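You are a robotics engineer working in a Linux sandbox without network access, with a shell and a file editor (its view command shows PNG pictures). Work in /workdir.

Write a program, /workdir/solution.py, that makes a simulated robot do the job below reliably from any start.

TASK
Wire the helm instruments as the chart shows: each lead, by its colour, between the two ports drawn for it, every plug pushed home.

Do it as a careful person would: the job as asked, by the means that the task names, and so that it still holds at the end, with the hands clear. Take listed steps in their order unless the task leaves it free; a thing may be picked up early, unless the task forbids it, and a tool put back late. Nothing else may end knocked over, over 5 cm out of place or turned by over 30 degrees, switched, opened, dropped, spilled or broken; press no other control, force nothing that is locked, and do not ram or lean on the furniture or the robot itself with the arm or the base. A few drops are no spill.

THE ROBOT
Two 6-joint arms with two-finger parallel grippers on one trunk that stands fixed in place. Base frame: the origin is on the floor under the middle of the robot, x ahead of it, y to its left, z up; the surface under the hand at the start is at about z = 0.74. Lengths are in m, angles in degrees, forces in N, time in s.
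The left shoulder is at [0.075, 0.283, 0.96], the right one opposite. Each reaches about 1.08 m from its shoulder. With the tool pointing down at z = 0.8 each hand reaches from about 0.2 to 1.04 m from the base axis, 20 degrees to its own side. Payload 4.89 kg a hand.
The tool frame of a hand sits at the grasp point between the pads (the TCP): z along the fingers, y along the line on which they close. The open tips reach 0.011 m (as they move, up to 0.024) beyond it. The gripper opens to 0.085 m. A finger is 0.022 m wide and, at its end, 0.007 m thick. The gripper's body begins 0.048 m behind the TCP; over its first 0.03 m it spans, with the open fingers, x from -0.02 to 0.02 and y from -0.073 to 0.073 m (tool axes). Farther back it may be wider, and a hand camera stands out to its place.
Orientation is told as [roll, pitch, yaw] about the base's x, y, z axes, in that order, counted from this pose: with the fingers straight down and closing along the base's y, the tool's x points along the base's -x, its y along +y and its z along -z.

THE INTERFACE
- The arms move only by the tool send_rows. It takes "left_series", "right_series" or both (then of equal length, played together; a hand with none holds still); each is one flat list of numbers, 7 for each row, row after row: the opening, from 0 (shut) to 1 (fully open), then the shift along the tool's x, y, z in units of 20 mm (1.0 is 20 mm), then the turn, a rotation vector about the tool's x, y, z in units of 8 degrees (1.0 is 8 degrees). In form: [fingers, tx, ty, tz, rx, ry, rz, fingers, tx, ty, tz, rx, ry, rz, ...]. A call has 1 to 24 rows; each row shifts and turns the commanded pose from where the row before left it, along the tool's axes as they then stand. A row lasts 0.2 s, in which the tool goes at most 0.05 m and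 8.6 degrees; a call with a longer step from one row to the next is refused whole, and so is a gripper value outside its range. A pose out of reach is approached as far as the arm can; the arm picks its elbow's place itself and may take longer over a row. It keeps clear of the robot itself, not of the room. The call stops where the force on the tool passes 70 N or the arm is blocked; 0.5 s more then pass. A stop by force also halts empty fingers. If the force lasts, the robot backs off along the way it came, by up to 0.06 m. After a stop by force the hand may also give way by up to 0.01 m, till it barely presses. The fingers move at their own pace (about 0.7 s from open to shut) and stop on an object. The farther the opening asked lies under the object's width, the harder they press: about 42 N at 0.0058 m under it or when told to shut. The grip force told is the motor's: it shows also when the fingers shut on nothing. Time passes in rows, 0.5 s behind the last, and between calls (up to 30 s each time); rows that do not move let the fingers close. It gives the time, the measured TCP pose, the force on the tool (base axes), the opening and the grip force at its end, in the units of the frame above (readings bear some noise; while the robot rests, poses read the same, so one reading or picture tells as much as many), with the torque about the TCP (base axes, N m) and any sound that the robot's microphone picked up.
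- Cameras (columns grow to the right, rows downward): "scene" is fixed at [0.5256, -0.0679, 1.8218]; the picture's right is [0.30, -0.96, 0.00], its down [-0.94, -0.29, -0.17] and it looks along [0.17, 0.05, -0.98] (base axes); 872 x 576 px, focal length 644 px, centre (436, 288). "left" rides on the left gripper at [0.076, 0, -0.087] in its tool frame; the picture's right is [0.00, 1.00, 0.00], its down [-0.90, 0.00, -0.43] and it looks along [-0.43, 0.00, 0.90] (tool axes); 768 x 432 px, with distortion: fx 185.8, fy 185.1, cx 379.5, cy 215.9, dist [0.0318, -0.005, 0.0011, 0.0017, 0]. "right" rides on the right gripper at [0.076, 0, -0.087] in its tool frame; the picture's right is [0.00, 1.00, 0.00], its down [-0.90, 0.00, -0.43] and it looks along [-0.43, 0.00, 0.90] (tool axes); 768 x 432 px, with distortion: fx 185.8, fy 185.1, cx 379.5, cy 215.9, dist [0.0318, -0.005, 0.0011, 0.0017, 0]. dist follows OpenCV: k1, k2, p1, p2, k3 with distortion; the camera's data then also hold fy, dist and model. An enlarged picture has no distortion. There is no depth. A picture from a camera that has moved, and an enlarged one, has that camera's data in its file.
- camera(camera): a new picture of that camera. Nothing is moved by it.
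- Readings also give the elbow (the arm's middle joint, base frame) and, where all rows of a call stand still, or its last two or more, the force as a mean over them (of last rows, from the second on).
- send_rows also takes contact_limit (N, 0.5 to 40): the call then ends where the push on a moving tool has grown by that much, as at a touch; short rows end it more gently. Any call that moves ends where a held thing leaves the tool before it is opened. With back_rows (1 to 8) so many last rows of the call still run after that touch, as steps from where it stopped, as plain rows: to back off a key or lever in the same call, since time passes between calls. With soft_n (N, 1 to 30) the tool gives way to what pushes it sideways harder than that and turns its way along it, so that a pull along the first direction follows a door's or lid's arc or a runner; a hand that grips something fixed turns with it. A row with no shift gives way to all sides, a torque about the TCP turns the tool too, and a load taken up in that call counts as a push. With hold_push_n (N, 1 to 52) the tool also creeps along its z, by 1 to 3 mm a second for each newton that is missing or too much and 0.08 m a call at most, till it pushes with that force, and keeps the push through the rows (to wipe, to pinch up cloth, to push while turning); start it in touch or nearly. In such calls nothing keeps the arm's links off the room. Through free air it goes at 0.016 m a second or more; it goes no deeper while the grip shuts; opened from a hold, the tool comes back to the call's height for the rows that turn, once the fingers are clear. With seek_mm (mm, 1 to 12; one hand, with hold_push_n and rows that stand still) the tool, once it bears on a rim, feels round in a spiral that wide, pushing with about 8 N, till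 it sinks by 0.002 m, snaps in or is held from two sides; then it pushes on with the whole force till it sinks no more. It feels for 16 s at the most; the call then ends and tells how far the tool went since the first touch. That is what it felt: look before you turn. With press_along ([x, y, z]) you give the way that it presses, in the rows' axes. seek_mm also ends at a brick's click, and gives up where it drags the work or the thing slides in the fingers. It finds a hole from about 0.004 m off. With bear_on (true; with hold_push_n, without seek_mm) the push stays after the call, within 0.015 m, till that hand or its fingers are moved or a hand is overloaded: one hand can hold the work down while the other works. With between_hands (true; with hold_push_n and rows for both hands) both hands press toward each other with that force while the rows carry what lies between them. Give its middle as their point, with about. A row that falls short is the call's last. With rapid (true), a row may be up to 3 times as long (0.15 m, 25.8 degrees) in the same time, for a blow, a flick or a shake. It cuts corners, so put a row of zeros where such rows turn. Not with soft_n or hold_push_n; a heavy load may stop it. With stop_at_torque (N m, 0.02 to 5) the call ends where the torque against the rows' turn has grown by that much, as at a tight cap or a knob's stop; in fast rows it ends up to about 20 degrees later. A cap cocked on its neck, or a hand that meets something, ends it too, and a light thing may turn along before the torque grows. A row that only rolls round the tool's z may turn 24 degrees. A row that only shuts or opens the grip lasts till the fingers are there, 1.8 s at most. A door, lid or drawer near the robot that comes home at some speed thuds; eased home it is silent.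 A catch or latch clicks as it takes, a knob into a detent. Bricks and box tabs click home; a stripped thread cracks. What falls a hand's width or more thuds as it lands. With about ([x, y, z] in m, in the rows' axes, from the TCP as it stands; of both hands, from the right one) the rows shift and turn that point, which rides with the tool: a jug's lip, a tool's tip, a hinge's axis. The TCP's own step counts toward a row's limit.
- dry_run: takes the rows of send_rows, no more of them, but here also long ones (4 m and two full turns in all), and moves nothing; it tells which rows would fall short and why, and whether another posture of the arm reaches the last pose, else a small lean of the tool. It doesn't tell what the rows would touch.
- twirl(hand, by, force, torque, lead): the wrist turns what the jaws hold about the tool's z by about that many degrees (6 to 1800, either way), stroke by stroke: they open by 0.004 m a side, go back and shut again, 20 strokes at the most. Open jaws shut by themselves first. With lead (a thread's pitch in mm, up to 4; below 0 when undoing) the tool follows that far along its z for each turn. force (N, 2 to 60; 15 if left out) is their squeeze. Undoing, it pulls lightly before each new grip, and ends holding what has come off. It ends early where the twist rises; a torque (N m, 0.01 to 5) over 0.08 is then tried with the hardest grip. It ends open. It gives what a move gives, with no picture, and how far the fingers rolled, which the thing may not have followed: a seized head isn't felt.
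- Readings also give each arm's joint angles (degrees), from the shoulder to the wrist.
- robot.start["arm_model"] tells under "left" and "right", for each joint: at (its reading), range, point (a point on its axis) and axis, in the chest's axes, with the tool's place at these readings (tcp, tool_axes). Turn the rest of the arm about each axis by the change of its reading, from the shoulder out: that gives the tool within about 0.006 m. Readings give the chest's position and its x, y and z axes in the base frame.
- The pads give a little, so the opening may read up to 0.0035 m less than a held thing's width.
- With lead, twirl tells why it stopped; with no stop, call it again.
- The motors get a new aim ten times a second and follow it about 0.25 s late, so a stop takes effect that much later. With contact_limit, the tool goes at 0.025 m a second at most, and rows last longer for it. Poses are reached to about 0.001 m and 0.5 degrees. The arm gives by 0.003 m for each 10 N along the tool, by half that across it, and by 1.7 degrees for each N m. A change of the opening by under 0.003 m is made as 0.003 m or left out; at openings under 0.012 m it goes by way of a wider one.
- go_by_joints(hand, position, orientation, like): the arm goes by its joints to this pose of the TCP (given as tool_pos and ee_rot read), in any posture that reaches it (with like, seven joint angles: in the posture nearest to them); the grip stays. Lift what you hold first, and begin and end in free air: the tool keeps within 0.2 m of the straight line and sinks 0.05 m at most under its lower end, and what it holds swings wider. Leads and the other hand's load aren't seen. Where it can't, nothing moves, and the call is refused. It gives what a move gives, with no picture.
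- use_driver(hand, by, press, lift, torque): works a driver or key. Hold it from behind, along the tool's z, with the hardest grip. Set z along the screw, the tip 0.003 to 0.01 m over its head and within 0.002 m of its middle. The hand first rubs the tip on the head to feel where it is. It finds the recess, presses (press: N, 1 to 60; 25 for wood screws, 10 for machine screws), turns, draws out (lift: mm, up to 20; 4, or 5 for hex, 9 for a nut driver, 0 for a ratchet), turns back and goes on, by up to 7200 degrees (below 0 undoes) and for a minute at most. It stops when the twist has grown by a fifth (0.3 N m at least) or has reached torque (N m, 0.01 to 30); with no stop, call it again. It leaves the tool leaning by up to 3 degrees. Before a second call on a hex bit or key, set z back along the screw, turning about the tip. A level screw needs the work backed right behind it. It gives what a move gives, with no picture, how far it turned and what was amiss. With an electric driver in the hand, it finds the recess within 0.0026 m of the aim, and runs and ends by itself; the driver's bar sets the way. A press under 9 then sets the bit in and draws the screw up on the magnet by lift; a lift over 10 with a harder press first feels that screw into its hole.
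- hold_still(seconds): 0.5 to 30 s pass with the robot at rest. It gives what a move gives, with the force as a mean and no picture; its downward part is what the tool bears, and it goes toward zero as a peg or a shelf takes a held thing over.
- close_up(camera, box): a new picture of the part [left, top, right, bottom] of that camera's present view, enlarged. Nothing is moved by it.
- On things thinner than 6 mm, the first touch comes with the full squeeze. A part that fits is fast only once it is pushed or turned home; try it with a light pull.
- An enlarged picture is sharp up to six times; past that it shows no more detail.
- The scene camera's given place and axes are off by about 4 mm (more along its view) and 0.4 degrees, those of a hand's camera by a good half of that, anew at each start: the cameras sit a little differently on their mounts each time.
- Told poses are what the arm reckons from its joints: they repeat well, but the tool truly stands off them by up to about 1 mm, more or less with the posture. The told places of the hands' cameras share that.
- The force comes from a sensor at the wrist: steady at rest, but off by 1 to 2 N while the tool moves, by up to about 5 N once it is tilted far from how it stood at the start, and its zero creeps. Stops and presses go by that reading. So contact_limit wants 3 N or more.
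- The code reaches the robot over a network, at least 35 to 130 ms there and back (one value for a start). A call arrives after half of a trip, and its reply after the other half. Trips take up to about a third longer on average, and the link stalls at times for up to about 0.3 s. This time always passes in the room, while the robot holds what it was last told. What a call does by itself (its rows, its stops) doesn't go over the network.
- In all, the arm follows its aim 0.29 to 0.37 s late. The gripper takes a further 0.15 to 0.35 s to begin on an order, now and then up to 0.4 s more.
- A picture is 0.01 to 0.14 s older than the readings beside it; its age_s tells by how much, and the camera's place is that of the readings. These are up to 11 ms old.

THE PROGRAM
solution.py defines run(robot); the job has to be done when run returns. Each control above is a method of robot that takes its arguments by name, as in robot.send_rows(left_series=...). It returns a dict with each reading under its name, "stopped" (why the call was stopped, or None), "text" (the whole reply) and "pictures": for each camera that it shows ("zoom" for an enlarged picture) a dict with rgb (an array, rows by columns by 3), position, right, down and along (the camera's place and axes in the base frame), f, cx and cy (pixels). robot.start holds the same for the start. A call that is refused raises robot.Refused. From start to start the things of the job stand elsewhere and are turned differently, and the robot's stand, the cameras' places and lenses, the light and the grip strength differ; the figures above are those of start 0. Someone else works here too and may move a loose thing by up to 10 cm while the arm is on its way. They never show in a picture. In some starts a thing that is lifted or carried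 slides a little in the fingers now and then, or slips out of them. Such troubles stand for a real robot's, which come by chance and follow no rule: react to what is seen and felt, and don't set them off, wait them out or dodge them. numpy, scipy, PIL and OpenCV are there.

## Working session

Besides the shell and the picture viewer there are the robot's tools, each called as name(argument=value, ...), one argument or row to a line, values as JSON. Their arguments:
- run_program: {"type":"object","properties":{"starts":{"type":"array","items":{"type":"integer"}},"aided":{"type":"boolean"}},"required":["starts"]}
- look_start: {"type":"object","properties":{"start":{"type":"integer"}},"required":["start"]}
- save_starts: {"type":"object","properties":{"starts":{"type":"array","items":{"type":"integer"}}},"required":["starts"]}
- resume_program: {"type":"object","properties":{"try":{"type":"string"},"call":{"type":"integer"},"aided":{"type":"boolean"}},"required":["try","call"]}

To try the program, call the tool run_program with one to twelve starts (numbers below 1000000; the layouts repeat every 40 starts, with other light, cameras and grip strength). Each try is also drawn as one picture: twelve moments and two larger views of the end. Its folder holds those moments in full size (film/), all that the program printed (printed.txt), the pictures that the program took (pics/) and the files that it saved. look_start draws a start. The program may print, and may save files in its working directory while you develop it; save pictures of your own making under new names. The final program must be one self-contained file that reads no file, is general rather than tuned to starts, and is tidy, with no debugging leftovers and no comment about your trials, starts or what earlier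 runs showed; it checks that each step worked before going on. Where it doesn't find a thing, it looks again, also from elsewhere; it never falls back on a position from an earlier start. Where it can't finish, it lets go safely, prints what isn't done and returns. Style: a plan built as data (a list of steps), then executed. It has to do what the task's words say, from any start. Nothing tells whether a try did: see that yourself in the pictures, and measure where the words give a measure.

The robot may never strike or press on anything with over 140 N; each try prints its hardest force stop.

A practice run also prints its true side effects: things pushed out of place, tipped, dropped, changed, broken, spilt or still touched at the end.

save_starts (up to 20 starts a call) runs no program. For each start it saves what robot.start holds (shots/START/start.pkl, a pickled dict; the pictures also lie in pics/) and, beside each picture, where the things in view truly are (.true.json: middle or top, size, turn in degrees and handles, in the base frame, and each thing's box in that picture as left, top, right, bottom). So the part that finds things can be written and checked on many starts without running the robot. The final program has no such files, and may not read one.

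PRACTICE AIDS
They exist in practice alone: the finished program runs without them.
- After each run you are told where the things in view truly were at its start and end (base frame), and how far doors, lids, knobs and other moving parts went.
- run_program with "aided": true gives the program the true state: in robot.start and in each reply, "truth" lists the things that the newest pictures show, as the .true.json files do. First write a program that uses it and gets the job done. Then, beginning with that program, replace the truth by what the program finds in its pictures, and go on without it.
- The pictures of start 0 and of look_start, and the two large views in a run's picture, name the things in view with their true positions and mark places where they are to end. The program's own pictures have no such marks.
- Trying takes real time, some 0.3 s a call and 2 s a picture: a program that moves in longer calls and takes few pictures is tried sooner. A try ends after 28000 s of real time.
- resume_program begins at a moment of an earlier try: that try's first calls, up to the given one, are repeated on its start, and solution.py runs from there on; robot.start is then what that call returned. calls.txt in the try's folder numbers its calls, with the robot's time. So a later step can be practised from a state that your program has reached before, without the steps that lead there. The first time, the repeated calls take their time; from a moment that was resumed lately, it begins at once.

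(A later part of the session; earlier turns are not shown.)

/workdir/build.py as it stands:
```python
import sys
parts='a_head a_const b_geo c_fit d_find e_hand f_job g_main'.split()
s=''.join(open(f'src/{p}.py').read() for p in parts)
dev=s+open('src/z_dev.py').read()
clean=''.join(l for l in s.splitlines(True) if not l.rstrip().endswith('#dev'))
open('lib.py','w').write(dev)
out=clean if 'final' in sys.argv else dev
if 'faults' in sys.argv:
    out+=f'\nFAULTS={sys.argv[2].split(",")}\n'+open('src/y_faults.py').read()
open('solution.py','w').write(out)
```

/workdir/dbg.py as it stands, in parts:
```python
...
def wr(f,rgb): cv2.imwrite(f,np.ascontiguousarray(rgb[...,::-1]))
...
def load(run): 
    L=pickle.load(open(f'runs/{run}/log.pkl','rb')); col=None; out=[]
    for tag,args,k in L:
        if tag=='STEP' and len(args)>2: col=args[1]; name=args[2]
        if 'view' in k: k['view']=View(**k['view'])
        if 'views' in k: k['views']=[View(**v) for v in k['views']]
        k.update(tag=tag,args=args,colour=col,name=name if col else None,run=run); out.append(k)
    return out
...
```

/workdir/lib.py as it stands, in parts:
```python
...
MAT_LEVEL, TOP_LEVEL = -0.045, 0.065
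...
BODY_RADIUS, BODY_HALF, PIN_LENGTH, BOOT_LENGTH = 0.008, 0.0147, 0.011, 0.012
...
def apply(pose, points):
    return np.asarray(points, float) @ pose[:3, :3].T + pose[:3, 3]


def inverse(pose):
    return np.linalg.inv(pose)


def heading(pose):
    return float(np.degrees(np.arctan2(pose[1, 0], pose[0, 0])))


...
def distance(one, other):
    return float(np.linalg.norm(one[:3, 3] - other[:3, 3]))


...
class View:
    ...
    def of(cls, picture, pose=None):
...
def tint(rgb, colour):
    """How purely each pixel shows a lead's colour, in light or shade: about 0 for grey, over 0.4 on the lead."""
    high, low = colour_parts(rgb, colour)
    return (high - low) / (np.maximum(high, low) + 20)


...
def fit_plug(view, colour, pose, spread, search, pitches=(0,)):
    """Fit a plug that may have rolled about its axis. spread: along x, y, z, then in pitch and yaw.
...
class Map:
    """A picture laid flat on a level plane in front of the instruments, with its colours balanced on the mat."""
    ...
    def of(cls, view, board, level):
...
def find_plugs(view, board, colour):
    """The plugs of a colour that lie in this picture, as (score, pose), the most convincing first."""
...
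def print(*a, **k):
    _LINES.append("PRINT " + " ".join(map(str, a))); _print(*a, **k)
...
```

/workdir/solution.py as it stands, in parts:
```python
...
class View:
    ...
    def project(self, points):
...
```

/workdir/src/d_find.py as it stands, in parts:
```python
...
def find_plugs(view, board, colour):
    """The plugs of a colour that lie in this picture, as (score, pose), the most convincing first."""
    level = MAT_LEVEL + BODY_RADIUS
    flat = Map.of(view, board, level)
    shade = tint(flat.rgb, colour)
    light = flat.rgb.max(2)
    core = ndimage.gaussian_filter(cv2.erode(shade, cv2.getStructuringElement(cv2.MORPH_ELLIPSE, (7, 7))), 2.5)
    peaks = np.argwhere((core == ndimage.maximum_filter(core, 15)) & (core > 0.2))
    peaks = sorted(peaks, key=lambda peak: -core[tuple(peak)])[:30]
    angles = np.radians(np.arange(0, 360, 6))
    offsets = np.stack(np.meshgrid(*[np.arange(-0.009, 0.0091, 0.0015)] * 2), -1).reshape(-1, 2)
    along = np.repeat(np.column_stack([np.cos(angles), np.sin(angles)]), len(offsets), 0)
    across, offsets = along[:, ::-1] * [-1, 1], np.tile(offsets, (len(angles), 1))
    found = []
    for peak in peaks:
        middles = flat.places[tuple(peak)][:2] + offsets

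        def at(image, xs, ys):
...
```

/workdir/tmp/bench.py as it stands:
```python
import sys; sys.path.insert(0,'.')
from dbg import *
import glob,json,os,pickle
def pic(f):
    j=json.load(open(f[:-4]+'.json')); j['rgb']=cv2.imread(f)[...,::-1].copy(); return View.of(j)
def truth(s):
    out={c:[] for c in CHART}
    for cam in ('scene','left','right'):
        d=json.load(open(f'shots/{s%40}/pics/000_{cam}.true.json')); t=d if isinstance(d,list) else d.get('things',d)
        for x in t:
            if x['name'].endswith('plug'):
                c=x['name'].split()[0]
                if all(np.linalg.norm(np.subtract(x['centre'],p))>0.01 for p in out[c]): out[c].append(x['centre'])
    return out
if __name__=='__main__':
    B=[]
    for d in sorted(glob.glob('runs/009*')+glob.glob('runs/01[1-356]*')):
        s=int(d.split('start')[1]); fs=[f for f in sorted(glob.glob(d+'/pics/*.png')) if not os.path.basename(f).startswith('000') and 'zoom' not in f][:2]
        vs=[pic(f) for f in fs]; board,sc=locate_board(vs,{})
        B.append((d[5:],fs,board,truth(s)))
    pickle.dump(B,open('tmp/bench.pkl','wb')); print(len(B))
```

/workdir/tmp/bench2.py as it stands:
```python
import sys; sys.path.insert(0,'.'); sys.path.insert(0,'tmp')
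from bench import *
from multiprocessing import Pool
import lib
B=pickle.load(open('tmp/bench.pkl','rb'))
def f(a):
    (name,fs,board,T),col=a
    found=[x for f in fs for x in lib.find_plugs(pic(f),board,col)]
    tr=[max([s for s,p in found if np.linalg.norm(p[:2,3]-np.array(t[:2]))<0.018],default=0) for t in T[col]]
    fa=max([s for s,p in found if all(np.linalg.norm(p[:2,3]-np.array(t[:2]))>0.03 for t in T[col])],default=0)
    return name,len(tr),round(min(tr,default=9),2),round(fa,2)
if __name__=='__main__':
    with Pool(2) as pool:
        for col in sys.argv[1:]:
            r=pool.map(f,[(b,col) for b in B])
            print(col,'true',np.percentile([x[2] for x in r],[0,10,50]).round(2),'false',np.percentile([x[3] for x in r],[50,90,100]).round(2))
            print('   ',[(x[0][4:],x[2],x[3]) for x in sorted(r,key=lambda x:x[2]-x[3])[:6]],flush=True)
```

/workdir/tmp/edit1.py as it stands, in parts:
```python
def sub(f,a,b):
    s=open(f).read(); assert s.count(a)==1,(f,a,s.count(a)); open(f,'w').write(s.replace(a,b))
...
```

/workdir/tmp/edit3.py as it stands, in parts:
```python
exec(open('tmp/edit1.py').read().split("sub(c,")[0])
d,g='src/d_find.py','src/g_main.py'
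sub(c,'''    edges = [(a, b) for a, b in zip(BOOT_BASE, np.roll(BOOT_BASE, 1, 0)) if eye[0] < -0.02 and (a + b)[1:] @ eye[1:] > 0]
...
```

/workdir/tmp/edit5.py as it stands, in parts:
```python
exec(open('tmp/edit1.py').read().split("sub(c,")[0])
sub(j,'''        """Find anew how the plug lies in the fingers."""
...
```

```bash
cd /workdir && cat > tmp/diag.py <<'E'
import sys; sys.path.insert(0,'.'); sys.path.insert(0,'tmp')
from bench import *
B=pickle.load(open('tmp/bench.pkl','rb')); ims=[]
for name,fs,board,T in B:
    for t in T['yellow']:
        f=fs[0] if ('left' in fs[0])==(t[1]>board[1,3]) else fs[1]
        v=pic(f)
        if any(np.linalg.norm(p[:2,3]-np.array(t[:2]))<0.018 for s,p in find_plugs(v,board,'yellow')): continue
        flat=Map.of(v,board,MAT_LEVEL+BODY_RADIUS); shade=tint(flat.rgb,'yellow')
        core = ndimage.gaussian_filter(cv2.erode(shade, cv2.getStructuringElement(cv2.MORPH_ELLIPSE, (7, 7))), 2.5)
        i,j=np.rint((apply(inverse(board),t)[:2]-flat.places[0,0,:2])/Map.STEP).astype(int)
        peaks=core[(core == ndimage.maximum_filter(core, 15)) & (core > 0.2)]
        c=core[i-10:i+11,j-10:j+11].max(); print(name,f[-9:-4],'core',c.round(2),'rank',(peaks>c).sum(),'of',len(peaks),'shade',shade[i-8:i+9:2,j].round(2))
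        ims.append(np.vstack([cv2.resize(x[i-20:i+20,j-30:j+30],(240,160),interpolation=cv2.INTER_NEAREST) for x in (flat.rgb.clip(0,255).astype(np.uint8),np.dstack([(shade*300).clip(0,255).astype(np.uint8)]*3))]))
wr('tmp/a.png',np.hstack(ims[:7]))
E
python3 tmp/diag.py
```

```text
011_start7 _left core 0.21 rank 34 of 37 shade [0.26 0.7  0.75 0.42 0.23 0.29 0.27 0.05 0.02]
012_start17 right core 0.35 rank 49 of 71 shade [0.25 0.58 0.56 0.4  0.41 0.52 0.51 0.33 0.07]
012_start35 _left core 0.36 rank 49 of 79 shade [0.19 0.49 0.73 0.72 0.67 0.48 0.19 0.1  0.09]
012_start35 right core 0.38 rank 50 of 109 shade [0.36 0.55 0.55 0.45 0.42 0.42 0.36 0.25 0.12]
013_start103 _left core 0.32 rank 67 of 68 shade [0.67 0.73 0.65 0.41 0.26 0.22 0.16 0.07 0.02]
013_start35 _left core 0.36 rank 35 of 78 shade [0.26 0.54 0.74 0.71 0.67 0.44 0.16 0.07 0.05]
013_start35 right core 0.36 rank 81 of 108 shade [0.28 0.5  0.51 0.43 0.41 0.41 0.36 0.26 0.13]
015_start1034 _left core 0.34 rank 66 of 68 shade [0.18 0.54 0.76 0.76 0.66 0.38 0.21 0.18 0.14]
015_start462 _left core 0.31 rank 66 of 75 shade [0.33 0.67 0.76 0.74 0.54 0.24 0.16 0.16 0.1 ]
015_start748 _left core 0.37 rank 54 of 89 shade [0.45 0.64 0.71 0.66 0.5  0.29 0.16 0.11 0.08]
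015_start830 _left core 0.32 rank 66 of 70 shade [0.24 0.69 0.72 0.75 0.46 0.31 0.31 0.22 0.05]
016_start20001 _left core 0.35 rank 88 of 115 shade [0.63 0.72 0.66 0.51 0.25 0.09 0.04 0.04 0.04]
016_start31403 _left core 0.29 rank 61 of 68 shade [0.07 0.42 0.73 0.78 0.7  0.29 0.22 0.22 0.17]
016_start31403 right core 0.39 rank 34 of 56 shade [0.01 0.07 0.39 0.7  0.66 0.64 0.52 0.41 0.28]
```

```bash
cd /workdir && cat > tmp/edit6.py <<'E'
exec(open('tmp/edit1.py').read().split("sub(c,")[0])
d='src/d_find.py'
sub(d,'''    peaks = np.argwhere((core == ndimage.maximum_filter(core, 15)) & (core > 0.2))
    peaks = sorted(peaks, key=lambda peak: -core[tuple(peak)])[:30]
''','''    contrast = core - ndimage.uniform_filter(shade.clip(0), 41)
    peaks = np.argwhere((core == ndimage.maximum_filter(core, 15)) & (core > 0.15))
    peaks = sorted(peaks, key=lambda peak: -contrast[tuple(peak)])[:30]
''')
E
python3 tmp/edit6.py && python3 build.py && OMP_NUM_THREADS=1 python3 tmp/bench2.py yellow green blue red | sed 's/np.float64//g'; python3 tmp/diag.py 2>&1 | tail -3; cat > tmp/h2.py <<'E'
import sys; sys.path.insert(0,'.'); sys.path.insert(0,'tmp')
from bench import *
b=[x for x in pickle.load(open('tmp/bench.pkl','rb')) if '20001' in x[0]][0][2]
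for f in '192_left 193_right 195_left 196_right 202_zoom 218_zoom 281_left 282_right 287_zoom 290_left 291_right'.split():
    print(f,[(round(s,2),(p[:2,3]*1000).round().tolist(),round(heading(p))) for s,p in find_plugs(pic(f'runs/016_start20001/pics/{f}.png'),b,'yellow')])
E
python3 tmp/h2.py
```

```text
yellow true [0.68 0.73 0.86] false [0.4  0.47 0.65]
    [('start5', (0.78), (0.65)), ('start7', (0.7), (0.49)), ('start71', (0.68), (0.45)), ('start6', (0.71), (0.46)), ('start10', (0.73), (0.47)), ('start1034', (0.75), (0.46))]
green true [0.54 0.57 0.61] false [0. 0. 0.]
    [('start6', (0.54), 0), ('start4', (0.56), 0), ('start777784', (0.56), 0), ('start5', (0.57), 0), ('start35', (0.57), 0), ('start748', (0.57), 0)]
blue true [0.58 0.61 0.66] false [0.   0.   0.55]
    [('start37', (0.67), (0.55)), ('start58005', (0.64), (0.39)), ('start6', (0.58), 0), ('start17', (0.6), 0), ('start71', (0.6), 0), ('start1', (0.61), 0)]
red true [0.76 0.8  0.9 ] false [0.   0.   0.48]
    [('start3', (0.93), (0.48)), ('start24', (0.93), (0.38)), ('start120007', (1.06), (0.45)), ('start20001', (0.76), 0), ('start6', (0.78), 0), ('start10', (0.79), 0)]
    return _nx.concatenate(arrs, 1, dtype=dtype, casting=casting)
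           ~~~~~~~~~~~~~~~^^^^^^^^^^^^^^^^^^^^^^^^^^^^^^^^^^^^^^^
ValueError: need at least one array to concatenate
192_left [(np.float64(0.77), [705.0, 341.0], 90), (np.float64(0.7), [711.0, -222.0], -90)]
193_right [(np.float64(0.81), [708.0, 347.0], 90), (np.float64(0.69), [712.0, -229.0], -84)]
195_left [(np.float64(0.66), [705.0, 341.0], 90), (np.float64(0.4), [622.0, 36.0], 0), (np.float64(0.39), [611.0, 253.0], 144), (np.float64(0.39), [611.0, 309.0], 138), (np.float64(0.39), [611.0, 276.0], -138)]
196_right [(np.float64(0.71), [708.0, 345.0], 90), (np.float64(0.69), [712.0, -228.0], -90), (np.float64(0.49), [627.0, -210.0], 0), (np.float64(0.42), [622.0, 16.0], 0), (np.float64(0.39), [628.0, -179.0], -6)]
202_zoom [(np.float64(0.38), [594.0, -258.0], 114)]
218_zoom [(np.float64(1.08), [715.0, -226.0], -84)]
281_left [(np.float64(0.65), [800.0, -95.0], 6), (np.float64(0.57), [764.0, -105.0], -174), (np.float64(0.38), [758.0, -372.0], -18)]
282_right [(np.float64(0.76), [811.0, -107.0], 6)]
287_zoom [(np.float64(0.52), [795.0, -338.0], -78), (np.float64(0.41), [749.0, -352.0], -30)]
290_left [(np.float64(0.91), [803.0, -95.0], 0), (np.float64(0.52), [621.0, 22.0], 0), (np.float64(0.4), [611.0, 283.0], -150), (np.float64(0.39), [610.0, 357.0], 138)]
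291_right [(np.float64(0.49), [628.0, -216.0], 0), (np.float64(0.49), [613.0, 34.0], -144), (np.float64(0.47), [621.0, -6.0], 6), (np.float64(0.46), [624.0, -45.0], 0), (np.float64(0.39), [613.0, 93.0], -144), (np.float64(0.38), [609.0, 294.0], 156)]
```

```bash
cd /workdir && grep -n "contrast" src/d_find.py && md5sum solution.py tmp/sol_v015.py && cat > tmp/fp.py <<'E'
import sys; sys.path.insert(0,'.'); sys.path.insert(0,'tmp')
from bench import *
B=pickle.load(open('tmp/bench.pkl','rb')); out=[]
for name,fs,board,T in B:
    for f in fs:
        v=pic(f)
        for s,p in find_plugs(v,board,'yellow'):
            if all(np.linalg.norm(p[:2,3]-np.array(t[:2]))>0.03 for t in T['yellow']) and s>0.44:
                out.append((round(float(s),2),name,(apply(inverse(board),p[:3,3])[:2]*1000).round().tolist(),round(heading(p)),v.rgb[tuple(v.project(p[:3,3]).astype(int)[::-1])].tolist()))
for x in sorted(out)[::-1][:12]: print(x)
E
OMP_NUM_THREADS=1 python3 tmp/fp.py
```

```text
106:    contrast = core - ndimage.uniform_filter(shade.clip(0), 41)
108:    peaks = sorted(peaks, key=lambda peak: -contrast[tuple(peak)])[:30]
59def2b58739228fdc82b7c1aa10c81e  solution.py
764db561fdc1b88ef97c79f867df663f  tmp/sol_v015.py
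(0.65, '011_start5', [-186.0, 269.0], -102, [139, 119, 46])
(0.57, '011_start24', [-183.0, 282.0], -102, [105, 87, 43])
(0.49, '016_start333610', [-216.0, -400.0], 90, [206, 159, 106])
(0.49, '011_start7', [-264.0, -238.0], 0, [161, 120, 74])
(0.48, '009_start5', [-49.0, -396.0], -131, [170, 132, 84])
(0.47, '015_start340', [-25.0, 515.0], -1, [73, 62, 40])
(0.47, '011_start5', [-33.0, -409.0], -126, [170, 132, 84])
(0.47, '009_start13', [-22.0, -336.0], 174, [71, 57, 38])
(0.47, '009_start10', [-207.0, -424.0], 102, [247, 187, 109])
(0.46, '016_start58005', [-48.0, -396.0], -131, [175, 134, 85])
(0.46, '015_start1034', [-22.0, -16.0], -179, [71, 59, 44])
(0.46, '012_start21', [-22.0, -343.0], 174, [74, 55, 37])
```

```bash
cd /workdir && cat > tmp/nr.py <<'E'
import sys; sys.path.insert(0,'.'); sys.path.insert(0,'tmp')
from bench import *
out=[]
for d in sorted(glob.glob('runs/01[23]*')):
    for e in load(d[5:]):
        if e['tag']=='board': board=e['args'][0]
        if e['tag']=='hover' and e['args'][3]>0.39:
            near=[s for s,p in find_plugs(e['view'],board,e['colour']) if distance(p,e['plug'])<0.02]
            out.append((round(e['args'][3],2),round(float(max(near,default=0)),2),d[5:],e['colour']))
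print(len(out)); print('lowest share',sorted(out)[:8]); print('lowest score',sorted(out,key=lambda x:x[1])[:14])
b=[x for x in pickle.load(open('tmp/bench.pkl','rb')) if '20001' in x[0]][0][2]
for f in '202_zoom 218_zoom 287_zoom'.split():
    v=pic(f'runs/016_start20001/pics/{f}.png')
    for s,p in find_plugs(v,b,'yellow'):
        print(f,round(s,2),round(fit_plug(v,'yellow',p,[0.008,0.008,0.003,2,8],0.012,pitches=(0,10,20))[1],2))
E
OMP_NUM_THREADS=1 python3 tmp/nr.py
```

```text
173
lowest share [(0.4, 1.0, '012_start35', 'red'), (0.44, 0.0, '012_start29', 'green'), (0.46, 0.39, '013_start71', 'yellow'), (0.5, 0.0, '013_start71', 'yellow'), (0.64, 0.74, '013_start71', 'blue'), (0.66, 0.75, '012_start21', 'blue'), (0.69, 0.83, '012_start35', 'yellow'), (0.77, 0.95, '012_start35', 'red')]
lowest score [(0.44, 0.0, '012_start29', 'green'), (0.85, 0.0, '012_start35', 'red'), (0.5, 0.0, '013_start71', 'yellow'), (0.46, 0.39, '013_start71', 'yellow'), (0.96, 0.68, '013_start66', 'blue'), (0.8, 0.69, '013_start66', 'blue'), (0.9, 0.71, '012_start37', 'green'), (0.93, 0.71, '012_start9', 'green'), (0.93, 0.72, '013_start119', 'green'), (0.93, 0.73, '012_start21', 'green'), (0.97, 0.73, '013_start66', 'blue'), (0.93, 0.74, '013_start103', 'green'), (0.9, 0.74, '013_start103', 'blue'), (0.64, 0.74, '013_start71', 'blue')]
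202_zoom 0.38 0.42
218_zoom 1.08 0.97
287_zoom 0.52 0.16
287_zoom 0.41 0.11
```

```bash
cd /workdir && ls && ls src && cat build.py && cat src/f_job.py
```

```text
base.py
build.py
calib.py
calib2.py
calib3.py
dbg.py
ev_held.py
geo.py
lib.py
mont.py
pics
pushes.py
rings0.py
runs
shots
solution.py
src
start0
stats.py
t1.py
tmp
a_const.py
a_head.py
b_geo.py
c_fit.py
d_find.py
e_hand.py
f_job.py
g_main.py
y_faults.py
z_dev.py
import sys
parts='a_head a_const b_geo c_fit d_find e_hand f_job g_main'.split()
s=''.join(open(f'src/{p}.py').read() for p in parts)
dev=s+open('src/z_dev.py').read()
clean=''.join(l for l in s.splitlines(True) if not l.rstrip().endswith('#dev'))
open('lib.py','w').write(dev)
out=clean if 'final' in sys.argv else dev
if 'faults' in sys.argv:
    out+=f'\nFAULTS={sys.argv[2].split(",")}\n'+open('src/y_faults.py').read()
open('solution.py','w').write(out)
# ---------------------------------------------------------------- the job

PIN_TIP = np.array([BODY_HALF + PIN_LENGTH, 0.0, 0.0])
GRIPPER_CORNERS = np.array([[x, y, z] for x, half, z in (
    (-0.011, 0.022, SHUT_TIP), (0.011, 0.022, SHUT_TIP), (-0.02, 0.04, -0.03), (0.02, 0.04, -0.03),
    (-0.02, 0.063, -0.06), (0.02, 0.063, -0.06), (0.1, 0.03, -0.075)) for y in (-half, half)])


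def grasp_pose(plug, tilt=TILT, turn=0.0):
    """The tool's pose for a plug on the mat: the pads 1 mm off the mat, and on the rear of the plug's body."""
    lean = np.radians(tilt)
    rise = SHUT_TIP * np.cos(lean) + PAD_WIDTH / 2 * np.sin(lean) + 0.001 - BODY_RADIUS
    pose = tool_pose(plug[:3, 3] - 0.003 * plug[:3, 0], tilt, wrapped(heading(plug) + turn))
    return pose @ frame([0, 0, -rise / np.cos(lean)])


USUAL_HOLD = inverse(grasp_pose(frame()))


def aimed(port, gap, held=USUAL_HOLD):
    """The tool's pose that puts a held plug on a port's axis, the pin's tip `gap` short of the port."""
    return port @ frame(-PIN_TIP - [gap, 0, 0]) @ inverse(held)


def backed_off(pose, by):
    return pose @ frame([0, 0, -by])


def at_travel_height(pose):
    return shifted(pose, (TRAVEL_HEIGHT - pose[2, 3]) * UP)


def rest_pose(hand):
    return tool_pose([0.38, hand.side * 0.36, 1.05])


@dataclass(frozen=True)
class Grasp:
    """How to take a plug, and whether it can go to its port in this hold."""
    hand: Hand
    tilt: float
    turn: float
    direct: bool


class Job:
    """What is known of the board and the leads, and the actions on them. An action that fails raises Trouble."""

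    def __init__(self, robot):
        readings = dict(robot.start)
        self.hands = [Hand(robot, name, readings) for name in ("left", "right")]
        self.board = None
        self.wired = {}
        self.home = set()
        self.rejected = []
        self.crowded = False
        self.holder, self.held = None, None

    def other(self, hand):
        return self.hands[hand is self.hands[0]]

    def nearest_hand(self, *poses):
        """The hand that reaches these poses with the least stretch, and that stretch."""
        return min(((hand, max(map(hand.stretch, poses))) for hand in self.hands), key=lambda pair: pair[1])

    def port(self, name):
        return self.board @ frame([0, PORTS[name], 0])

    def bring_over(self, hand, pose):
        """Put the other hand out of the way, and bring this one over a pose, ready to take a plug."""
        self.other(hand).arrive(rest_pose(self.other(hand)))
        hand.opening = PICK_OPENING
        hand.arrive(at_travel_height(pose), settle=1)

    # ------------------------------------------------ looking

    def track_board(self, views):
        """Find the board anew. Returns whether it has moved."""
        board, scores = locate_board(views, self.wired)
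        note("board", board, scores, views=views, wired=dict(self.wired))  #dev
        if np.sum(scores > 0.45) < 5:
            raise Trouble("the row of ports is not to be seen")
        moved = self.board is None or np.abs(apply(board, PORT_PLACES) - apply(self.board, PORT_PLACES)).max() > 0.012
        self.board = board
        return moved

    def survey(self, attempt):
        """Look at the board with both cameras, at each attempt from somewhere else."""
        x, *ys = LOOKOUTS[attempt % len(LOOKOUTS)]
        middle = frame([0.8, 0, 0]) if self.board is None else self.board
        move_together({hand: at_travel_height(middle @ tool_pose([x, y, 0], TILT)) for hand, y in zip(self.hands, ys)})
        views = [hand.look() for hand in self.hands]
        self.track_board(views)
        return views

    def choose_plug(self, views, colour, name):
        """The pose of the plug to put into a port: of its lead's loose plugs, the one on that port's side."""
        seated = [apply(self.port(each), [-BODY_HALF, 0, 0]) for each in CHART[colour] if each in self.wired]
        found = [(score - 0.3 * sum(distance(plug, bad) < 0.02 for bad in self.rejected), plug)
                 for view in views for score, plug in find_plugs(view, self.board, colour)
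                 if all(np.linalg.norm(view.project(place) - view.project(plug[:3, 3])) > 14 for place in seated)
                 and self.choose_grasp(plug, name)]
        note("plugs", colour, [(round(float(s), 2), (p[:2, 3] * 1000).round().tolist(), round(heading(p))) for s, p in found])  #dev
        if not found:
            raise Trouble(f"no loose {colour} plug is to be seen where a hand can take it")
        (_, best), *others = distinct(found, 0.03)
        plugs = [best] + [plug for score, plug in others[:1] if score > 0.55 and not seated]
        side = np.sign(2 * PORTS[name] - sum(PORTS[each] for each in CHART[colour]))
        return max(plugs, key=lambda plug: side * (inverse(self.board) @ plug)[1, 3])

    def seating(self, hand, colour, name):
        """From a close picture: the port's pose, and how far its plug stands off it (inf if no plug shows)."""
        port = self.port(name)
        view = hand.zoom(apply(port, [[0.0, 0, RING_RADIUS], [-0.045, 0, 0]]), 16)
        port, _ = fit_port(view, filled_ring_outline, port, 0.006)
        guess = port @ frame([-BODY_HALF - 0.002, 0, 0])
        plug, share = fit_plug(view, colour, guess, [0.005, 0.001, 0.0002, 1, 1], 0.01)
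        standing = -apply(inverse(port), plug[:3, 3])[0] - BODY_HALF
        note("seating", name, inverse(port) @ plug, round(standing * 1000, 1), _, share, view=view, port=port, plug=plug)  #dev
        return port, standing if share > 0.35 and standing > -0.004 else np.inf

    # ------------------------------------------------ picking up, carrying and laying down

    def can_take(self, grasp):
        """Whether the wrist can turn to this pose, and the gripper then keeps off the instruments."""
        corners = apply(inverse(self.board) @ grasp, GRIPPER_CORNERS)
        return abs(tool_yaw(grasp)) < 135 and np.all((corners[:, 0] < -0.004) | (corners[:, 2] > TOP_LEVEL))

    def choose_grasp(self, plug, name):
        """A grasp for a plug, if there is one; by choice the one with which it can go straight to its port."""
        hand, stretch = self.nearest_hand(grasp_pose(plug), aimed(self.port(name), -PIN_LENGTH))
        if stretch < MOST_STRETCH and self.can_take(grasp_pose(plug)) and not self.crowded:
            return Grasp(hand, TILT, 0.0, direct=True)
        for turn, tilt in product((0, 180, 25, -25, 155, -155), (0.0, TILT)):
            hand, stretch = self.nearest_hand(grasp_pose(plug, tilt, turn))
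            if stretch < MOST_STRETCH and self.can_take(grasp_pose(plug, tilt, turn)):
                return Grasp(hand, tilt, turn, direct=False)
        return None

    def measure_plug(self, hand, colour, plug):
        """The exact pose of a plug that lies under the hand, flat or with its rear on a cord."""
        view = hand.zoom([plug[:3, 3]], 45)
        near = [pose for _, pose in find_plugs(view, self.board, colour) if distance(pose, plug) < 0.06]
        spread = [0.008, 0.008, 0.003, 2, 8]
        seen, share = fit_plug(view, colour, near[0] if near else plug, spread, 0.012, pitches=(0, 10, 20))
        note("hover", len(near), inverse(plug) @ seen, seen, share, view=view, plug=seen)  #dev
        if share < 0.4:
            self.rejected.append(plug)
            raise Trouble(f"the {colour} plug is not where it seemed to be")
        return seen if dip(seen) > 5 else frame(seen[:3, 3], turned(yaw=heading(seen)))

    def approach(self, colour, name, plug):
        """Hover over a plug and measure it, anew if it lies otherwise than it seemed. Returns its pose and grasp."""
        for _ in range(3):
            grasp = self.choose_grasp(plug, name)
            if not grasp:
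                break
            hand, hover = grasp.hand, shifted(grasp_pose(plug, grasp.tilt, grasp.turn), 0.045 * UP)
            self.bring_over(hand, hover)
            hand.arrive(hover, 0.005, settle=1, contact_limit=8)
            seemed, plug = plug, self.measure_plug(hand, colour, plug)
            if grasp.direct:
                grasp = replace(grasp, tilt=max(0.0, TILT - dip(plug)))
            if (distance(plug, seemed) < 0.025 and abs(wrapped(heading(plug) - heading(seemed))) < 30
                    and self.can_take(grasp_pose(plug, grasp.tilt, grasp.turn))):
                return plug, grasp
            hand.arrive(at_travel_height(hand.pose))
        self.rejected.append(plug)
        raise Trouble(f"no way was found to take the {colour} plug")

    def pick(self, colour, plug, grasp):
        """Take a plug off the mat by its body, drawing it back first so that its pin lifts no other cord.

        If the fingers find no room beside it, the next try is made in the other hold."""
        hand, target = grasp.hand, grasp_pose(plug, grasp.tilt, grasp.turn)
        hand.arrive(shifted(target, 0.022 * UP), 0.005, contact_limit=8)
        hand.move(shifted(target, -0.005 * UP), 0.0015, contact_limit=4)
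        hand.shift(0.001 * UP)
        above = hand.pose[2, 3] - target[2, 3]
        note("touch", round(above * 1000, 1))  #dev
        self.crowded = not self.crowded
        if above > (0.003 if grasp.direct else 0.007):
            raise Trouble(f"something lies in the fingers' way beside the {colour} plug")
        hand.grip(0.0)
        if abs(hand.gap - 2 * BODY_RADIUS) > 0.002:
            hand.grip(PICK_OPENING)
            raise Trouble(f"the fingers did not close on the {colour} plug alone")
        self.holder, self.crowded = hand, False
        rise = above * UP * (abs(above) > 0.003)
        self.held = inverse(shifted(grasp_pose(plug, grasp.tilt, 180.0 * (abs(grasp.turn) > 90)), rise)) @ plug
        drawn_back = shifted(hand.pose, 0.008 * UP - 0.02 * plug[:3, 0])
        if self.can_take(drawn_back):
            self.carry(drawn_back)
        self.carry(shifted(hand.pose, 0.07 * UP))

    def check_hold(self):
        if self.holder.gap < BODY_RADIUS or "left the" in str(self.holder.readings["stopped"]):
            self.holder.grip(PICK_OPENING)
            self.holder = None
            raise Trouble("the plug slipped out of the fingers")

    def carry(self, target):
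        """Move with a plug in the hand, stopping if its cord pulls or it is lost."""
        stopped = self.holder.move(target, 0.005, settle=1, contact_limit=12)
        self.check_hold()
        if stopped:
            raise Trouble(f"the plug was held back on its way ({stopped})")

    def lay_down(self, wish_y):
        """Lay the held plug on a bare spot of the mat, its pin turned to the instruments as far as the wrist goes."""
        hand = self.holder
        plug, yaw = hand.pose @ self.held, tool_yaw(hand.pose)
        turn = turned(yaw=np.clip(wrapped(yaw - heading(plug) + heading(self.board)), -90, 90) - yaw)
        spots = bare_spots(hand.look(), self.board, (-0.13, wish_y), 0.04)
        places = apply(self.board, spots[np.abs(spots[:, 1] - wish_y) < 0.1] + 0.085 * UP)
        self.carry(hand.first_in_reach(frame(place, turn @ plug[:3, :3]) @ inverse(self.held) for place in places))
        self.let_go()

    def let_go(self):
        """Lower the held plug to whatever is under it, and open the fingers."""
        hand, self.holder = self.holder, None
        hand.shift((TABLE_HEIGHT - hand.pose[2, 3]) * UP, 0.003, contact_limit=4)
        hand.shift(0.001 * UP)
        hand.grip(PICK_OPENING)

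    # ------------------------------------------------ plugging in

    def steady(self, helper, name):
        """Press the board down with the free hand's closed fingers, on a bare spot of the mat."""
        wish = np.array([-0.16, PORTS[name] + helper.side * 0.26, 0.0])
        helper.opening = 0.0
        lookouts = (self.board @ tool_pose(wish + [-way, helper.side * way, 0]) for way in np.arange(0, 0.3, 0.01))
        helper.arrive(helper.first_in_reach(map(at_travel_height, lookouts)), settle=1)
        view = helper.look()
        if self.track_board([view, self.other(helper).look()]):
            raise Trouble("the board has been moved")
        spots = bare_spots(view, self.board, wish, 0.026)
        overs = (self.board @ tool_pose(spot + (SHUT_TIP + 0.1) * UP) for spot in spots
                 if 0.22 < helper.side * (spot[1] - PORTS[name]) < 0.45)
        over = helper.first_in_reach(pose for pose in overs if all(distance(pose, bad) > 0.03 for bad in self.rejected))
        note("steady", inverse(self.board) @ over, helper.stretch(over), view=view)  #dev
        self.rejected.append(over)
        helper.arrive(over)
        helper.arrive(shifted(over, -0.085 * UP), 0.005, contact_limit=8)
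        if not helper.shift(-0.025 * UP, 0.002, contact_limit=4):
            raise Trouble("the steadying hand did not come down on the mat")
        play({helper: [helper.row()] * 6}, hold_push_n=STEADYING_FORCE, bear_on=True)
        self.rejected.pop()

    def measure_hold(self, view, colour):
        """Find anew how the plug lies in the fingers: first roughly, in case it has slid, then finely."""
        hand = self.holder
        plug = hand.pose @ self.held
        rough, _ = fit_plug(view, colour, plug, [0.003, 0.0005, 0.002, 5, 0.3], 0.008, pitches=(0, -9, 9, -18, 18))
        slid = abs(rough[2, 3] - plug[2, 3]) > 0.0015 or abs(dip(rough) - dip(plug)) > 5
        plug, share = fit_plug(view, colour, rough if slid else plug, [0.003, 0.0005, 0.0005, 5, 0.3], 0.008)
        note("hold", inverse(USUAL_HOLD) @ inverse(hand.pose) @ plug, share, view=view, plug=plug, tool=hand.pose, prior=self.held)  #dev
        if share < 0.3:
            raise Trouble("the plug does not show well between the fingers")
        self.held = inverse(hand.pose) @ plug

    def zoom_on_hold(self, port):
        plug = self.holder.pose @ self.held
        return self.holder.zoom([apply(plug, [-0.02, 0, -BODY_RADIUS]), apply(port, [0, 0, RING_RADIUS])], 7)

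    def sight(self, colour, port):
        """Measure the port and the held plug in one close picture, moving until the port shows between the fingers."""
        for _ in range(4):
            self.carry(aimed(port, 0.034, self.held))
            view = self.zoom_on_hold(port)
            seen, share = fit_port(view, ring_outline, port, 0.009)
            note("sight", inverse(port) @ seen, share, view=view, port=seen)  #dev
            if share < 0.35:
                raise Trouble("the port does not show well")
            change = np.abs(apply(inverse(port), seen[:3, 3])[1:]).max()
            port = frame(seen[:3, 3], self.board[:3, :3])
            if change < 0.002:
                break
        self.measure_hold(view, colour)
        pads_front = apply(inverse(self.held), GRIPPER_CORNERS[0])[0]
        if pads_front > BODY_HALF - 0.001 or abs(self.held[2, 0] - USUAL_HOLD[2, 0]) > 0.2:
            raise Trouble("the plug has slid in the fingers")
        return port

    def depth(self, port):
        """How far the held plug's pin is in the port."""
        return apply(inverse(port) @ self.holder.pose @ self.held, PIN_TIP)[0]

    def push(self, port, free, deep, hard):
        """Push the held plug along the port's axis until it has latched, is that deep, or takes that hard a push."""
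        hand, axis, force = self.holder, port[:3, 0], 0.0
        for _ in range(18):
            before, snapped = self.depth(port), hand.snapped
            if before > deep or force > hard:
                break
            hand.shift(0.002 * axis, 0.001)
            force = (free - hand.force) @ axis
            note("push", round(self.depth(port) * 1000, 1), (hand.force - free).round(1), snapped)  #dev
            if snapped and force > 15 and self.depth(port) - before < 0.0006:
                break
        if force > 15:
            hand.shift(-0.7 * axis * (force - 5) / ARM_STIFFNESS, 0.004)

    def feel_for_hole(self, port):
        """Feel round the port's rim with the pin; if it sinks in, set it straight. Returns the port's pose as felt."""
        hand = self.holder
        along = (port[:3, 0] @ hand.pose[:3, :3]).tolist()
        play({hand: [hand.row()] * 3}, hold_push_n=12, seek_mm=4, press_along=along)
        self.check_hold()
        depth = self.depth(port)
        note("felt", round(depth * 1000, 1), inverse(port) @ hand.pose @ self.held, hand.force)  #dev
        if depth > ENTRY_DEPTH:
            port = frame(apply(hand.pose @ self.held, PIN_TIP - [depth, 0, 0]), port[:3, :3])
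            hand.move(aimed(port, -depth, self.held), 0.001, settle=1)
        return port

    def enter(self, colour, name):
        """Bring the pin into the port's mouth. Returns the port's pose and the force read in free air."""
        hand, port = self.holder, self.port(name)
        for _ in range(3):
            port = self.sight(colour, port)
            self.carry(aimed(port, 0.004, self.held))
            free = hand.force
            note("aimed", inverse(port) @ hand.pose @ self.held, free)  #dev
            hand.shift(0.014 * port[:3, 0], 0.001, contact_limit=11)
            self.check_hold()
            note("entered", round(self.depth(port) * 1000, 1), inverse(port) @ hand.pose @ self.held, hand.force - free)  #dev
            self.push(port, free, ENTRY_DEPTH, ENTRY_PUSH)
            if self.depth(port) < ENTRY_DEPTH:
                port = self.feel_for_hole(port)
            if self.depth(port) > ENTRY_DEPTH:
                return port, free
            hand.shift(-0.012 * port[:3, 0], 0.004)
        raise Trouble(f"the {colour} plug does not go into {name}")

    def pull_out(self, colour, name, port):
        """Draw back a held plug that will not go in, so that it is laid down and taken afresh."""
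        self.wired.pop(name, None)
        self.holder.shift(-0.03 * port[:3, 0], 0.004)
        raise Trouble(f"the {colour} plug sticks in the mouth of {name}")

    def push_home(self, colour, name, port, free):
        """Push the plug in, let go of it, and look whether it is home."""
        hand, again = self.holder, name in self.wired
        self.push(port, free, PIN_LENGTH + 0.007, MOST_PUSH)
        if not hand.snapped and not again:
            self.measure_hold(self.zoom_on_hold(port), colour)
            if self.depth(port) < ENTRY_DEPTH:
                self.pull_out(colour, name, port)
        self.wired[name], self.holder = colour, None
        hand.grip(PICK_OPENING)
        hand.move(backed_off(hand.pose, 0.055), 0.015, settle=1)
        if self.seating(hand, colour, name)[1] > (HOME_GAP if again else HOME_GAP / 2):
            raise Trouble(f"the {colour} plug is not home in {name}")
        self.home.add(name)

    def plug_in(self, views, colour, name):
        """Take a loose plug and put it into its port, or lay it down where it can be taken better."""
        plug, grasp = self.approach(colour, name, self.choose_plug(views, colour, name))
        hand = grasp.hand
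        self.pick(colour, plug, grasp)
        if not grasp.direct:
            self.lay_down(hand.side * max(hand.side * PORTS[name], -hand.side * self.board[1, 3]))
            raise Trouble(f"the {colour} plug had to be laid down for a better hold")
        self.carry(shifted(aimed(self.port(name), 0.07, self.held), 0.04 * UP))
        self.steady(self.other(hand), name)
        self.push_home(colour, name, *self.enter(colour, name))

    def push_again(self, colour, name):
        """Take hold of a plug that is in its port but not home, and push it in; or take it out, if it is blocked."""
        over = backed_off(aimed(self.port(name), -PIN_LENGTH), 0.055)
        hand, _ = self.nearest_hand(aimed(self.port(name), -PIN_LENGTH))
        self.bring_over(hand, over)
        self.steady(self.other(hand), name)
        hand.arrive(over, 0.005, settle=1, contact_limit=8)
        port, standing = self.seating(hand, colour, name)
        if standing > PIN_LENGTH + 0.003:
            del self.wired[name]
            raise Trouble(f"the {colour} plug has come out of {name}")
        hand.arrive(aimed(port, standing - PIN_LENGTH), 0.003, contact_limit=6)
        free = hand.force
        hand.grip(0.0)
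        self.holder, self.held = hand, USUAL_HOLD
        if standing > BLOCKED_GAP:
            self.pull_out(colour, name, port)
        self.push_home(colour, name, port, free)

    def withdraw(self):
        """Lift both hands off the board; a plug that is still held is laid down."""
        for hand in self.hands:
            if hand is not self.holder and hand.pose[2, 3] < TRAVEL_HEIGHT - 0.025:
                hand.move(at_travel_height(hand.pose))
        if self.holder:
            try:
                self.other(self.holder).arrive(rest_pose(self.other(self.holder)))
                place = apply(inverse(self.board), self.holder.pose[:3, 3])
                self.carry(shifted(self.holder.pose, self.board[:3, 0] * min(0.0, -0.1 - place[0])))
                self.lay_down(place[1])
            except Trouble:
                if self.holder:
                    self.let_go()
            self.withdraw()

    # ------------------------------------------------ the steps of the plan

    def calibrate(self, attempt):
        """Calibrate both cameras, over the bare near part of the table."""
        move_together({hand: tool_pose([0.36, hand.side * (0.2 + 0.02 * attempt), TRAVEL_HEIGHT], 4 * attempt)
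                       for hand in self.hands})
        for hand in self.hands:
            hand.calibrate()

    def connect(self, attempt, colour, name):
        """Put one of a lead's plugs into a port, and push it home."""
        views = self.survey(attempt)
        if name in self.wired:
            self.push_again(colour, name)
        else:
            self.plug_in(views, colour, name)

    def check(self, attempt, colour, name):
        """See that a plug is still home after all the other work, and put it right if it is not."""
        if name in self.home:
            self.home.remove(name)
            over = backed_off(aimed(self.port(name), -PIN_LENGTH), 0.13)
            hand, _ = self.nearest_hand(over)
            self.bring_over(hand, over)
            if self.seating(hand, colour, name)[1] < HOME_GAP:
                self.home.add(name)
                return
        self.connect(attempt, colour, name)

    def rest(self, attempt):
        move_together({hand: rest_pose(hand) for hand in self.hands})
```

```bash
cd /workdir && cat src/d_find.py && md5sum tmp/sol_v015.py solution.py
```

```text
# ---------------------------------------------------------------- finding the board and the plugs

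RING_SAMPLES = np.vstack([circle(0.0, radius, count) for radius, count in
                          ((0.0015, 6), (0.007, 10), (0.0095, 12), (0.0138, 14))])
RING_PATTERN = np.r_[np.zeros(6), np.ones(22), np.zeros(14)] - 22 / 42
SEATED_SAMPLES = np.array([[-5, 0, 0], [-14, 0, 0], [-23, 0, 0], [-14, -15, 0], [-14, 15, 0], [0, 0, 15]]) / 1000
PORT_PLACES = np.array([[0.0, y, 0.0] for y in PORTS.values()])


def port_match(view, colour):
    """A function that tells, from 0 to 1, how much each of a two-dimensional array of places looks like a port.

    The port is empty if colour is None; else it holds a plug of that colour."""
    image = brightness(view) if colour is None else tint(view.rgb, colour)

    def match(centres):
        pixels = view.project(centres[..., None, :] + (RING_SAMPLES if colour is None else SEATED_SAMPLES))
        values = sample(image, pixels.reshape(len(centres), -1, 2)).reshape(pixels.shape[:-1])
        if colour is None:
            values = values - values.mean(-1, keepdims=True)
            score = values @ RING_PATTERN / np.linalg.norm(RING_PATTERN) / np.sqrt(np.sum(values ** 2, -1) + 0.04)
        else:
            score = 0.7 * np.tanh(4 * (values[..., :3].min(-1) - values[..., 3:].max(-1).clip(0)))
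        return np.clip(score, 0, 1) * view.holds(pixels).all(-1)

    return match


def locate_board(views, wired):
    """The board's pose from its row of ports, and how well each port shows. wired: the colour in each filled port."""
    kinds = [wired.get(port) for port in PORTS]
    matchers = {kind: [port_match(view, kind) for view in views] for kind in set(kinds)}

    def matches(kind, centres):
        return np.max([match(centres) for match in matchers[kind]], 0)

    def placed(value):
        return frame(value[:3] / 1000, turned(yaw=value[3] / 6))

    def port_scores(value):
        centres = apply(placed(value), PORT_PLACES)[None]
        by_kind = {kind: matches(kind, centres)[0] for kind in matchers}
        return np.array([by_kind[kind][index] for index, kind in enumerate(kinds)])

    step, middle = 0.003, np.array([0.8, 0.0, TABLE_HEIGHT + PORTS_OVER_TABLE])
    inner, rim_x, rim_y = int(0.25 / step), int(0.18 / step), int(0.36 / step)
    xs, ys = np.arange(-inner - rim_x, inner + rim_x + 1), np.arange(-inner - rim_y, inner + rim_y + 1)
    grid = middle + step * np.stack(np.broadcast_arrays(xs[:, None], ys, 0), -1)
    maps = {kind: ndimage.maximum_filter(np.vstack([matches(kind, part) for part in np.array_split(grid, 12)]), 2) ** 2
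            for kind in matchers}
    best, start = -1.0, None
    for yaw in np.arange(-30, 30.1, 0.5):
        offsets = np.rint(PORT_PLACES @ turned(yaw=yaw).T / step).astype(int)[:, :2] + [rim_x, rim_y]
        total = sum(maps[kind][i:i + 2 * inner + 1, j:j + 2 * inner + 1] for kind, (i, j) in zip(kinds, offsets))
        if total.max() > best:
            i, j = np.unravel_index(total.argmax(), total.shape)
            best, start = total.max(), np.r_[1000 * (middle + step * np.array([i - inner, j - inner, 0])), 6 * yaw]
    simplex = start + np.vstack([np.zeros(4), 2 * np.eye(4)])
    fit = minimize(lambda value: -np.sum(port_scores(value) ** 2), start, method="Nelder-Mead",
                   options={"initial_simplex": simplex, "xatol": 0.1, "fatol": 1e-3})
    return placed(fit.x), port_scores(fit.x)


@dataclass
class Map:
    """A picture laid flat on a level plane in front of the instruments, with its colours balanced on the mat."""
    board: np.ndarray
    places: np.ndarray
    rgb: np.ndarray
    seen: np.ndarray
    STEP = 0.0015

    @classmethod
    def of(cls, view, board, level):
        xs, ys = np.arange(-0.42, 0.0, cls.STEP), np.arange(-0.52, 0.52, cls.STEP)
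        places = np.stack(np.broadcast_arrays(xs[:, None], ys, level), -1)
        pixels = view.project(apply(board, places))
        rgb, seen = sample(view.rgb, pixels).astype(np.float32), view.holds(pixels)
        mat = rgb[seen & (places[..., 0] > -MAT_DEPTH) & (np.abs(places[..., 1]) < MAT_HALF)]
        if len(mat) > 2000:
            white = np.median(mat[mat.sum(1) >= np.median(mat.sum(1))], 0) + 1
            rgb *= np.clip(white.mean() / white, 0.75, 1.33)
        return cls(board, places, rgb * seen[..., None], seen)

    def values(self, image, places):
        """The image's values at a two-dimensional array of places (board x, y)."""
        return sample(image, (places - self.places[0, 0, :2])[..., ::-1] / self.STEP, cv2.BORDER_CONSTANT)


def distinct(found, apart):
    """Finds, as (score, pose), from the best down and without those that lie near a better one."""
    kept = []
    for score, pose in sorted(found, key=lambda item: -item[0]):
        if all(distance(pose, other) > apart for _, other in kept):
            kept.append((score, pose))
    return kept


def find_plugs(view, board, colour):
    """The plugs of a colour that lie in this picture, as (score, pose), the most convincing first."""
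    level = MAT_LEVEL + BODY_RADIUS
    flat = Map.of(view, board, level)
    shade = tint(flat.rgb, colour)
    light = flat.rgb.max(2)
    core = ndimage.gaussian_filter(cv2.erode(shade, cv2.getStructuringElement(cv2.MORPH_ELLIPSE, (7, 7))), 2.5)
    contrast = core - ndimage.uniform_filter(shade.clip(0), 41)
    peaks = np.argwhere((core == ndimage.maximum_filter(core, 15)) & (core > 0.15))
    peaks = sorted(peaks, key=lambda peak: -contrast[tuple(peak)])[:30]
    angles = np.radians(np.arange(0, 360, 6))
    offsets = np.stack(np.meshgrid(*[np.arange(-0.009, 0.0091, 0.0015)] * 2), -1).reshape(-1, 2)
    along = np.repeat(np.column_stack([np.cos(angles), np.sin(angles)]), len(offsets), 0)
    across, offsets = along[:, ::-1] * [-1, 1], np.tile(offsets, (len(angles), 1))
    found = []
    for peak in peaks:
        middles = flat.places[tuple(peak)][:2] + offsets

        def at(image, xs, ys):
            x, y = np.array([(x, y) for x in xs for y in ys]).T / 1000
            return flat.values(image, middles[:, None] + x[:, None] * along[:, None] + y[:, None] * across[:, None])

        inside = at(shade, (-12, -6, 0, 6, 12), (-4.5, 0, 4.5))
        body = (inside.mean(1) + np.sort(inside, 1)[:, :4].mean(1)) / 2
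        beside = np.maximum(at(shade, (-10, 0, 10), (-15,)).mean(1), at(shade, (-10, 0, 10), (15,)).mean(1))
        ends = np.maximum(at(shade, (-24, -21), (0,)).min(1), at(shade, (22, 26), (0,)).min(1))
        cord = at(shade, (-32,), (-2, 0, 2)).max(1) - at(shade, (32,), (-2, 0, 2)).max(1)
        boot = 1 - at(light, (-24, -21), (0,)).min(1) / (at(light, (-6, 6), (0,)).mean(1) + 10)
        score = body - 0.5 * beside.clip(0) - 0.5 * ends.clip(0) + 0.3 * cord + 0.3 * boot.clip(0)
        k = int(np.argmax(np.where(body > 0.25, score, -1)))
        yaw = np.degrees(np.arctan2(along[k, 1], along[k, 0]))
        off_mat = middles[k, 0] < -MAT_DEPTH or abs(middles[k, 1]) > MAT_HALF
        if body[k] > 0.25 and middles[k, 0] < -0.022:
            found.append((float(score[k]) - 0.12 * off_mat, board @ frame([*middles[k], level], turned(yaw=yaw))))
    return [(score, pose) for score, pose in distinct(found, 0.02) if score > 0.38]


def bare_spots(view, board, wish, room):
    """Places on the mat (board frame), first those that are near `wish` and have up to `room` free of cords."""
    flat = Map.of(view, board, MAT_LEVEL)
    x, y = flat.places[..., 0], flat.places[..., 1]
    smooth = ndimage.gaussian_filter(flat.rgb, (1, 1, 0))
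    light = smooth.max(2)
    on_mat = (x > -MAT_DEPTH) & (np.abs(y) < MAT_HALF) & flat.seen
    usual = np.median(light[on_mat]) if on_mat.any() else np.inf
    bare = on_mat & (light - smooth.min(2) < 0.28 * (light + 10)) & (light > 0.4 * usual)
    clearance = ndimage.distance_transform_edt(bare) * Map.STEP
    worth = np.minimum(clearance, room) - 0.04 * np.hypot(x - wish[0], y - wish[1])
    choice = (x > 0.02 - MAT_DEPTH) & (x < -0.09) & (np.abs(y) < MAT_HALF - 0.02)
    choice[1::2] = choice[:, 1::2] = False
    return flat.places[choice][np.argsort(-worth[choice])]


764db561fdc1b88ef97c79f867df663f  tmp/sol_v015.py
59def2b58739228fdc82b7c1aa10c81e  solution.py
```

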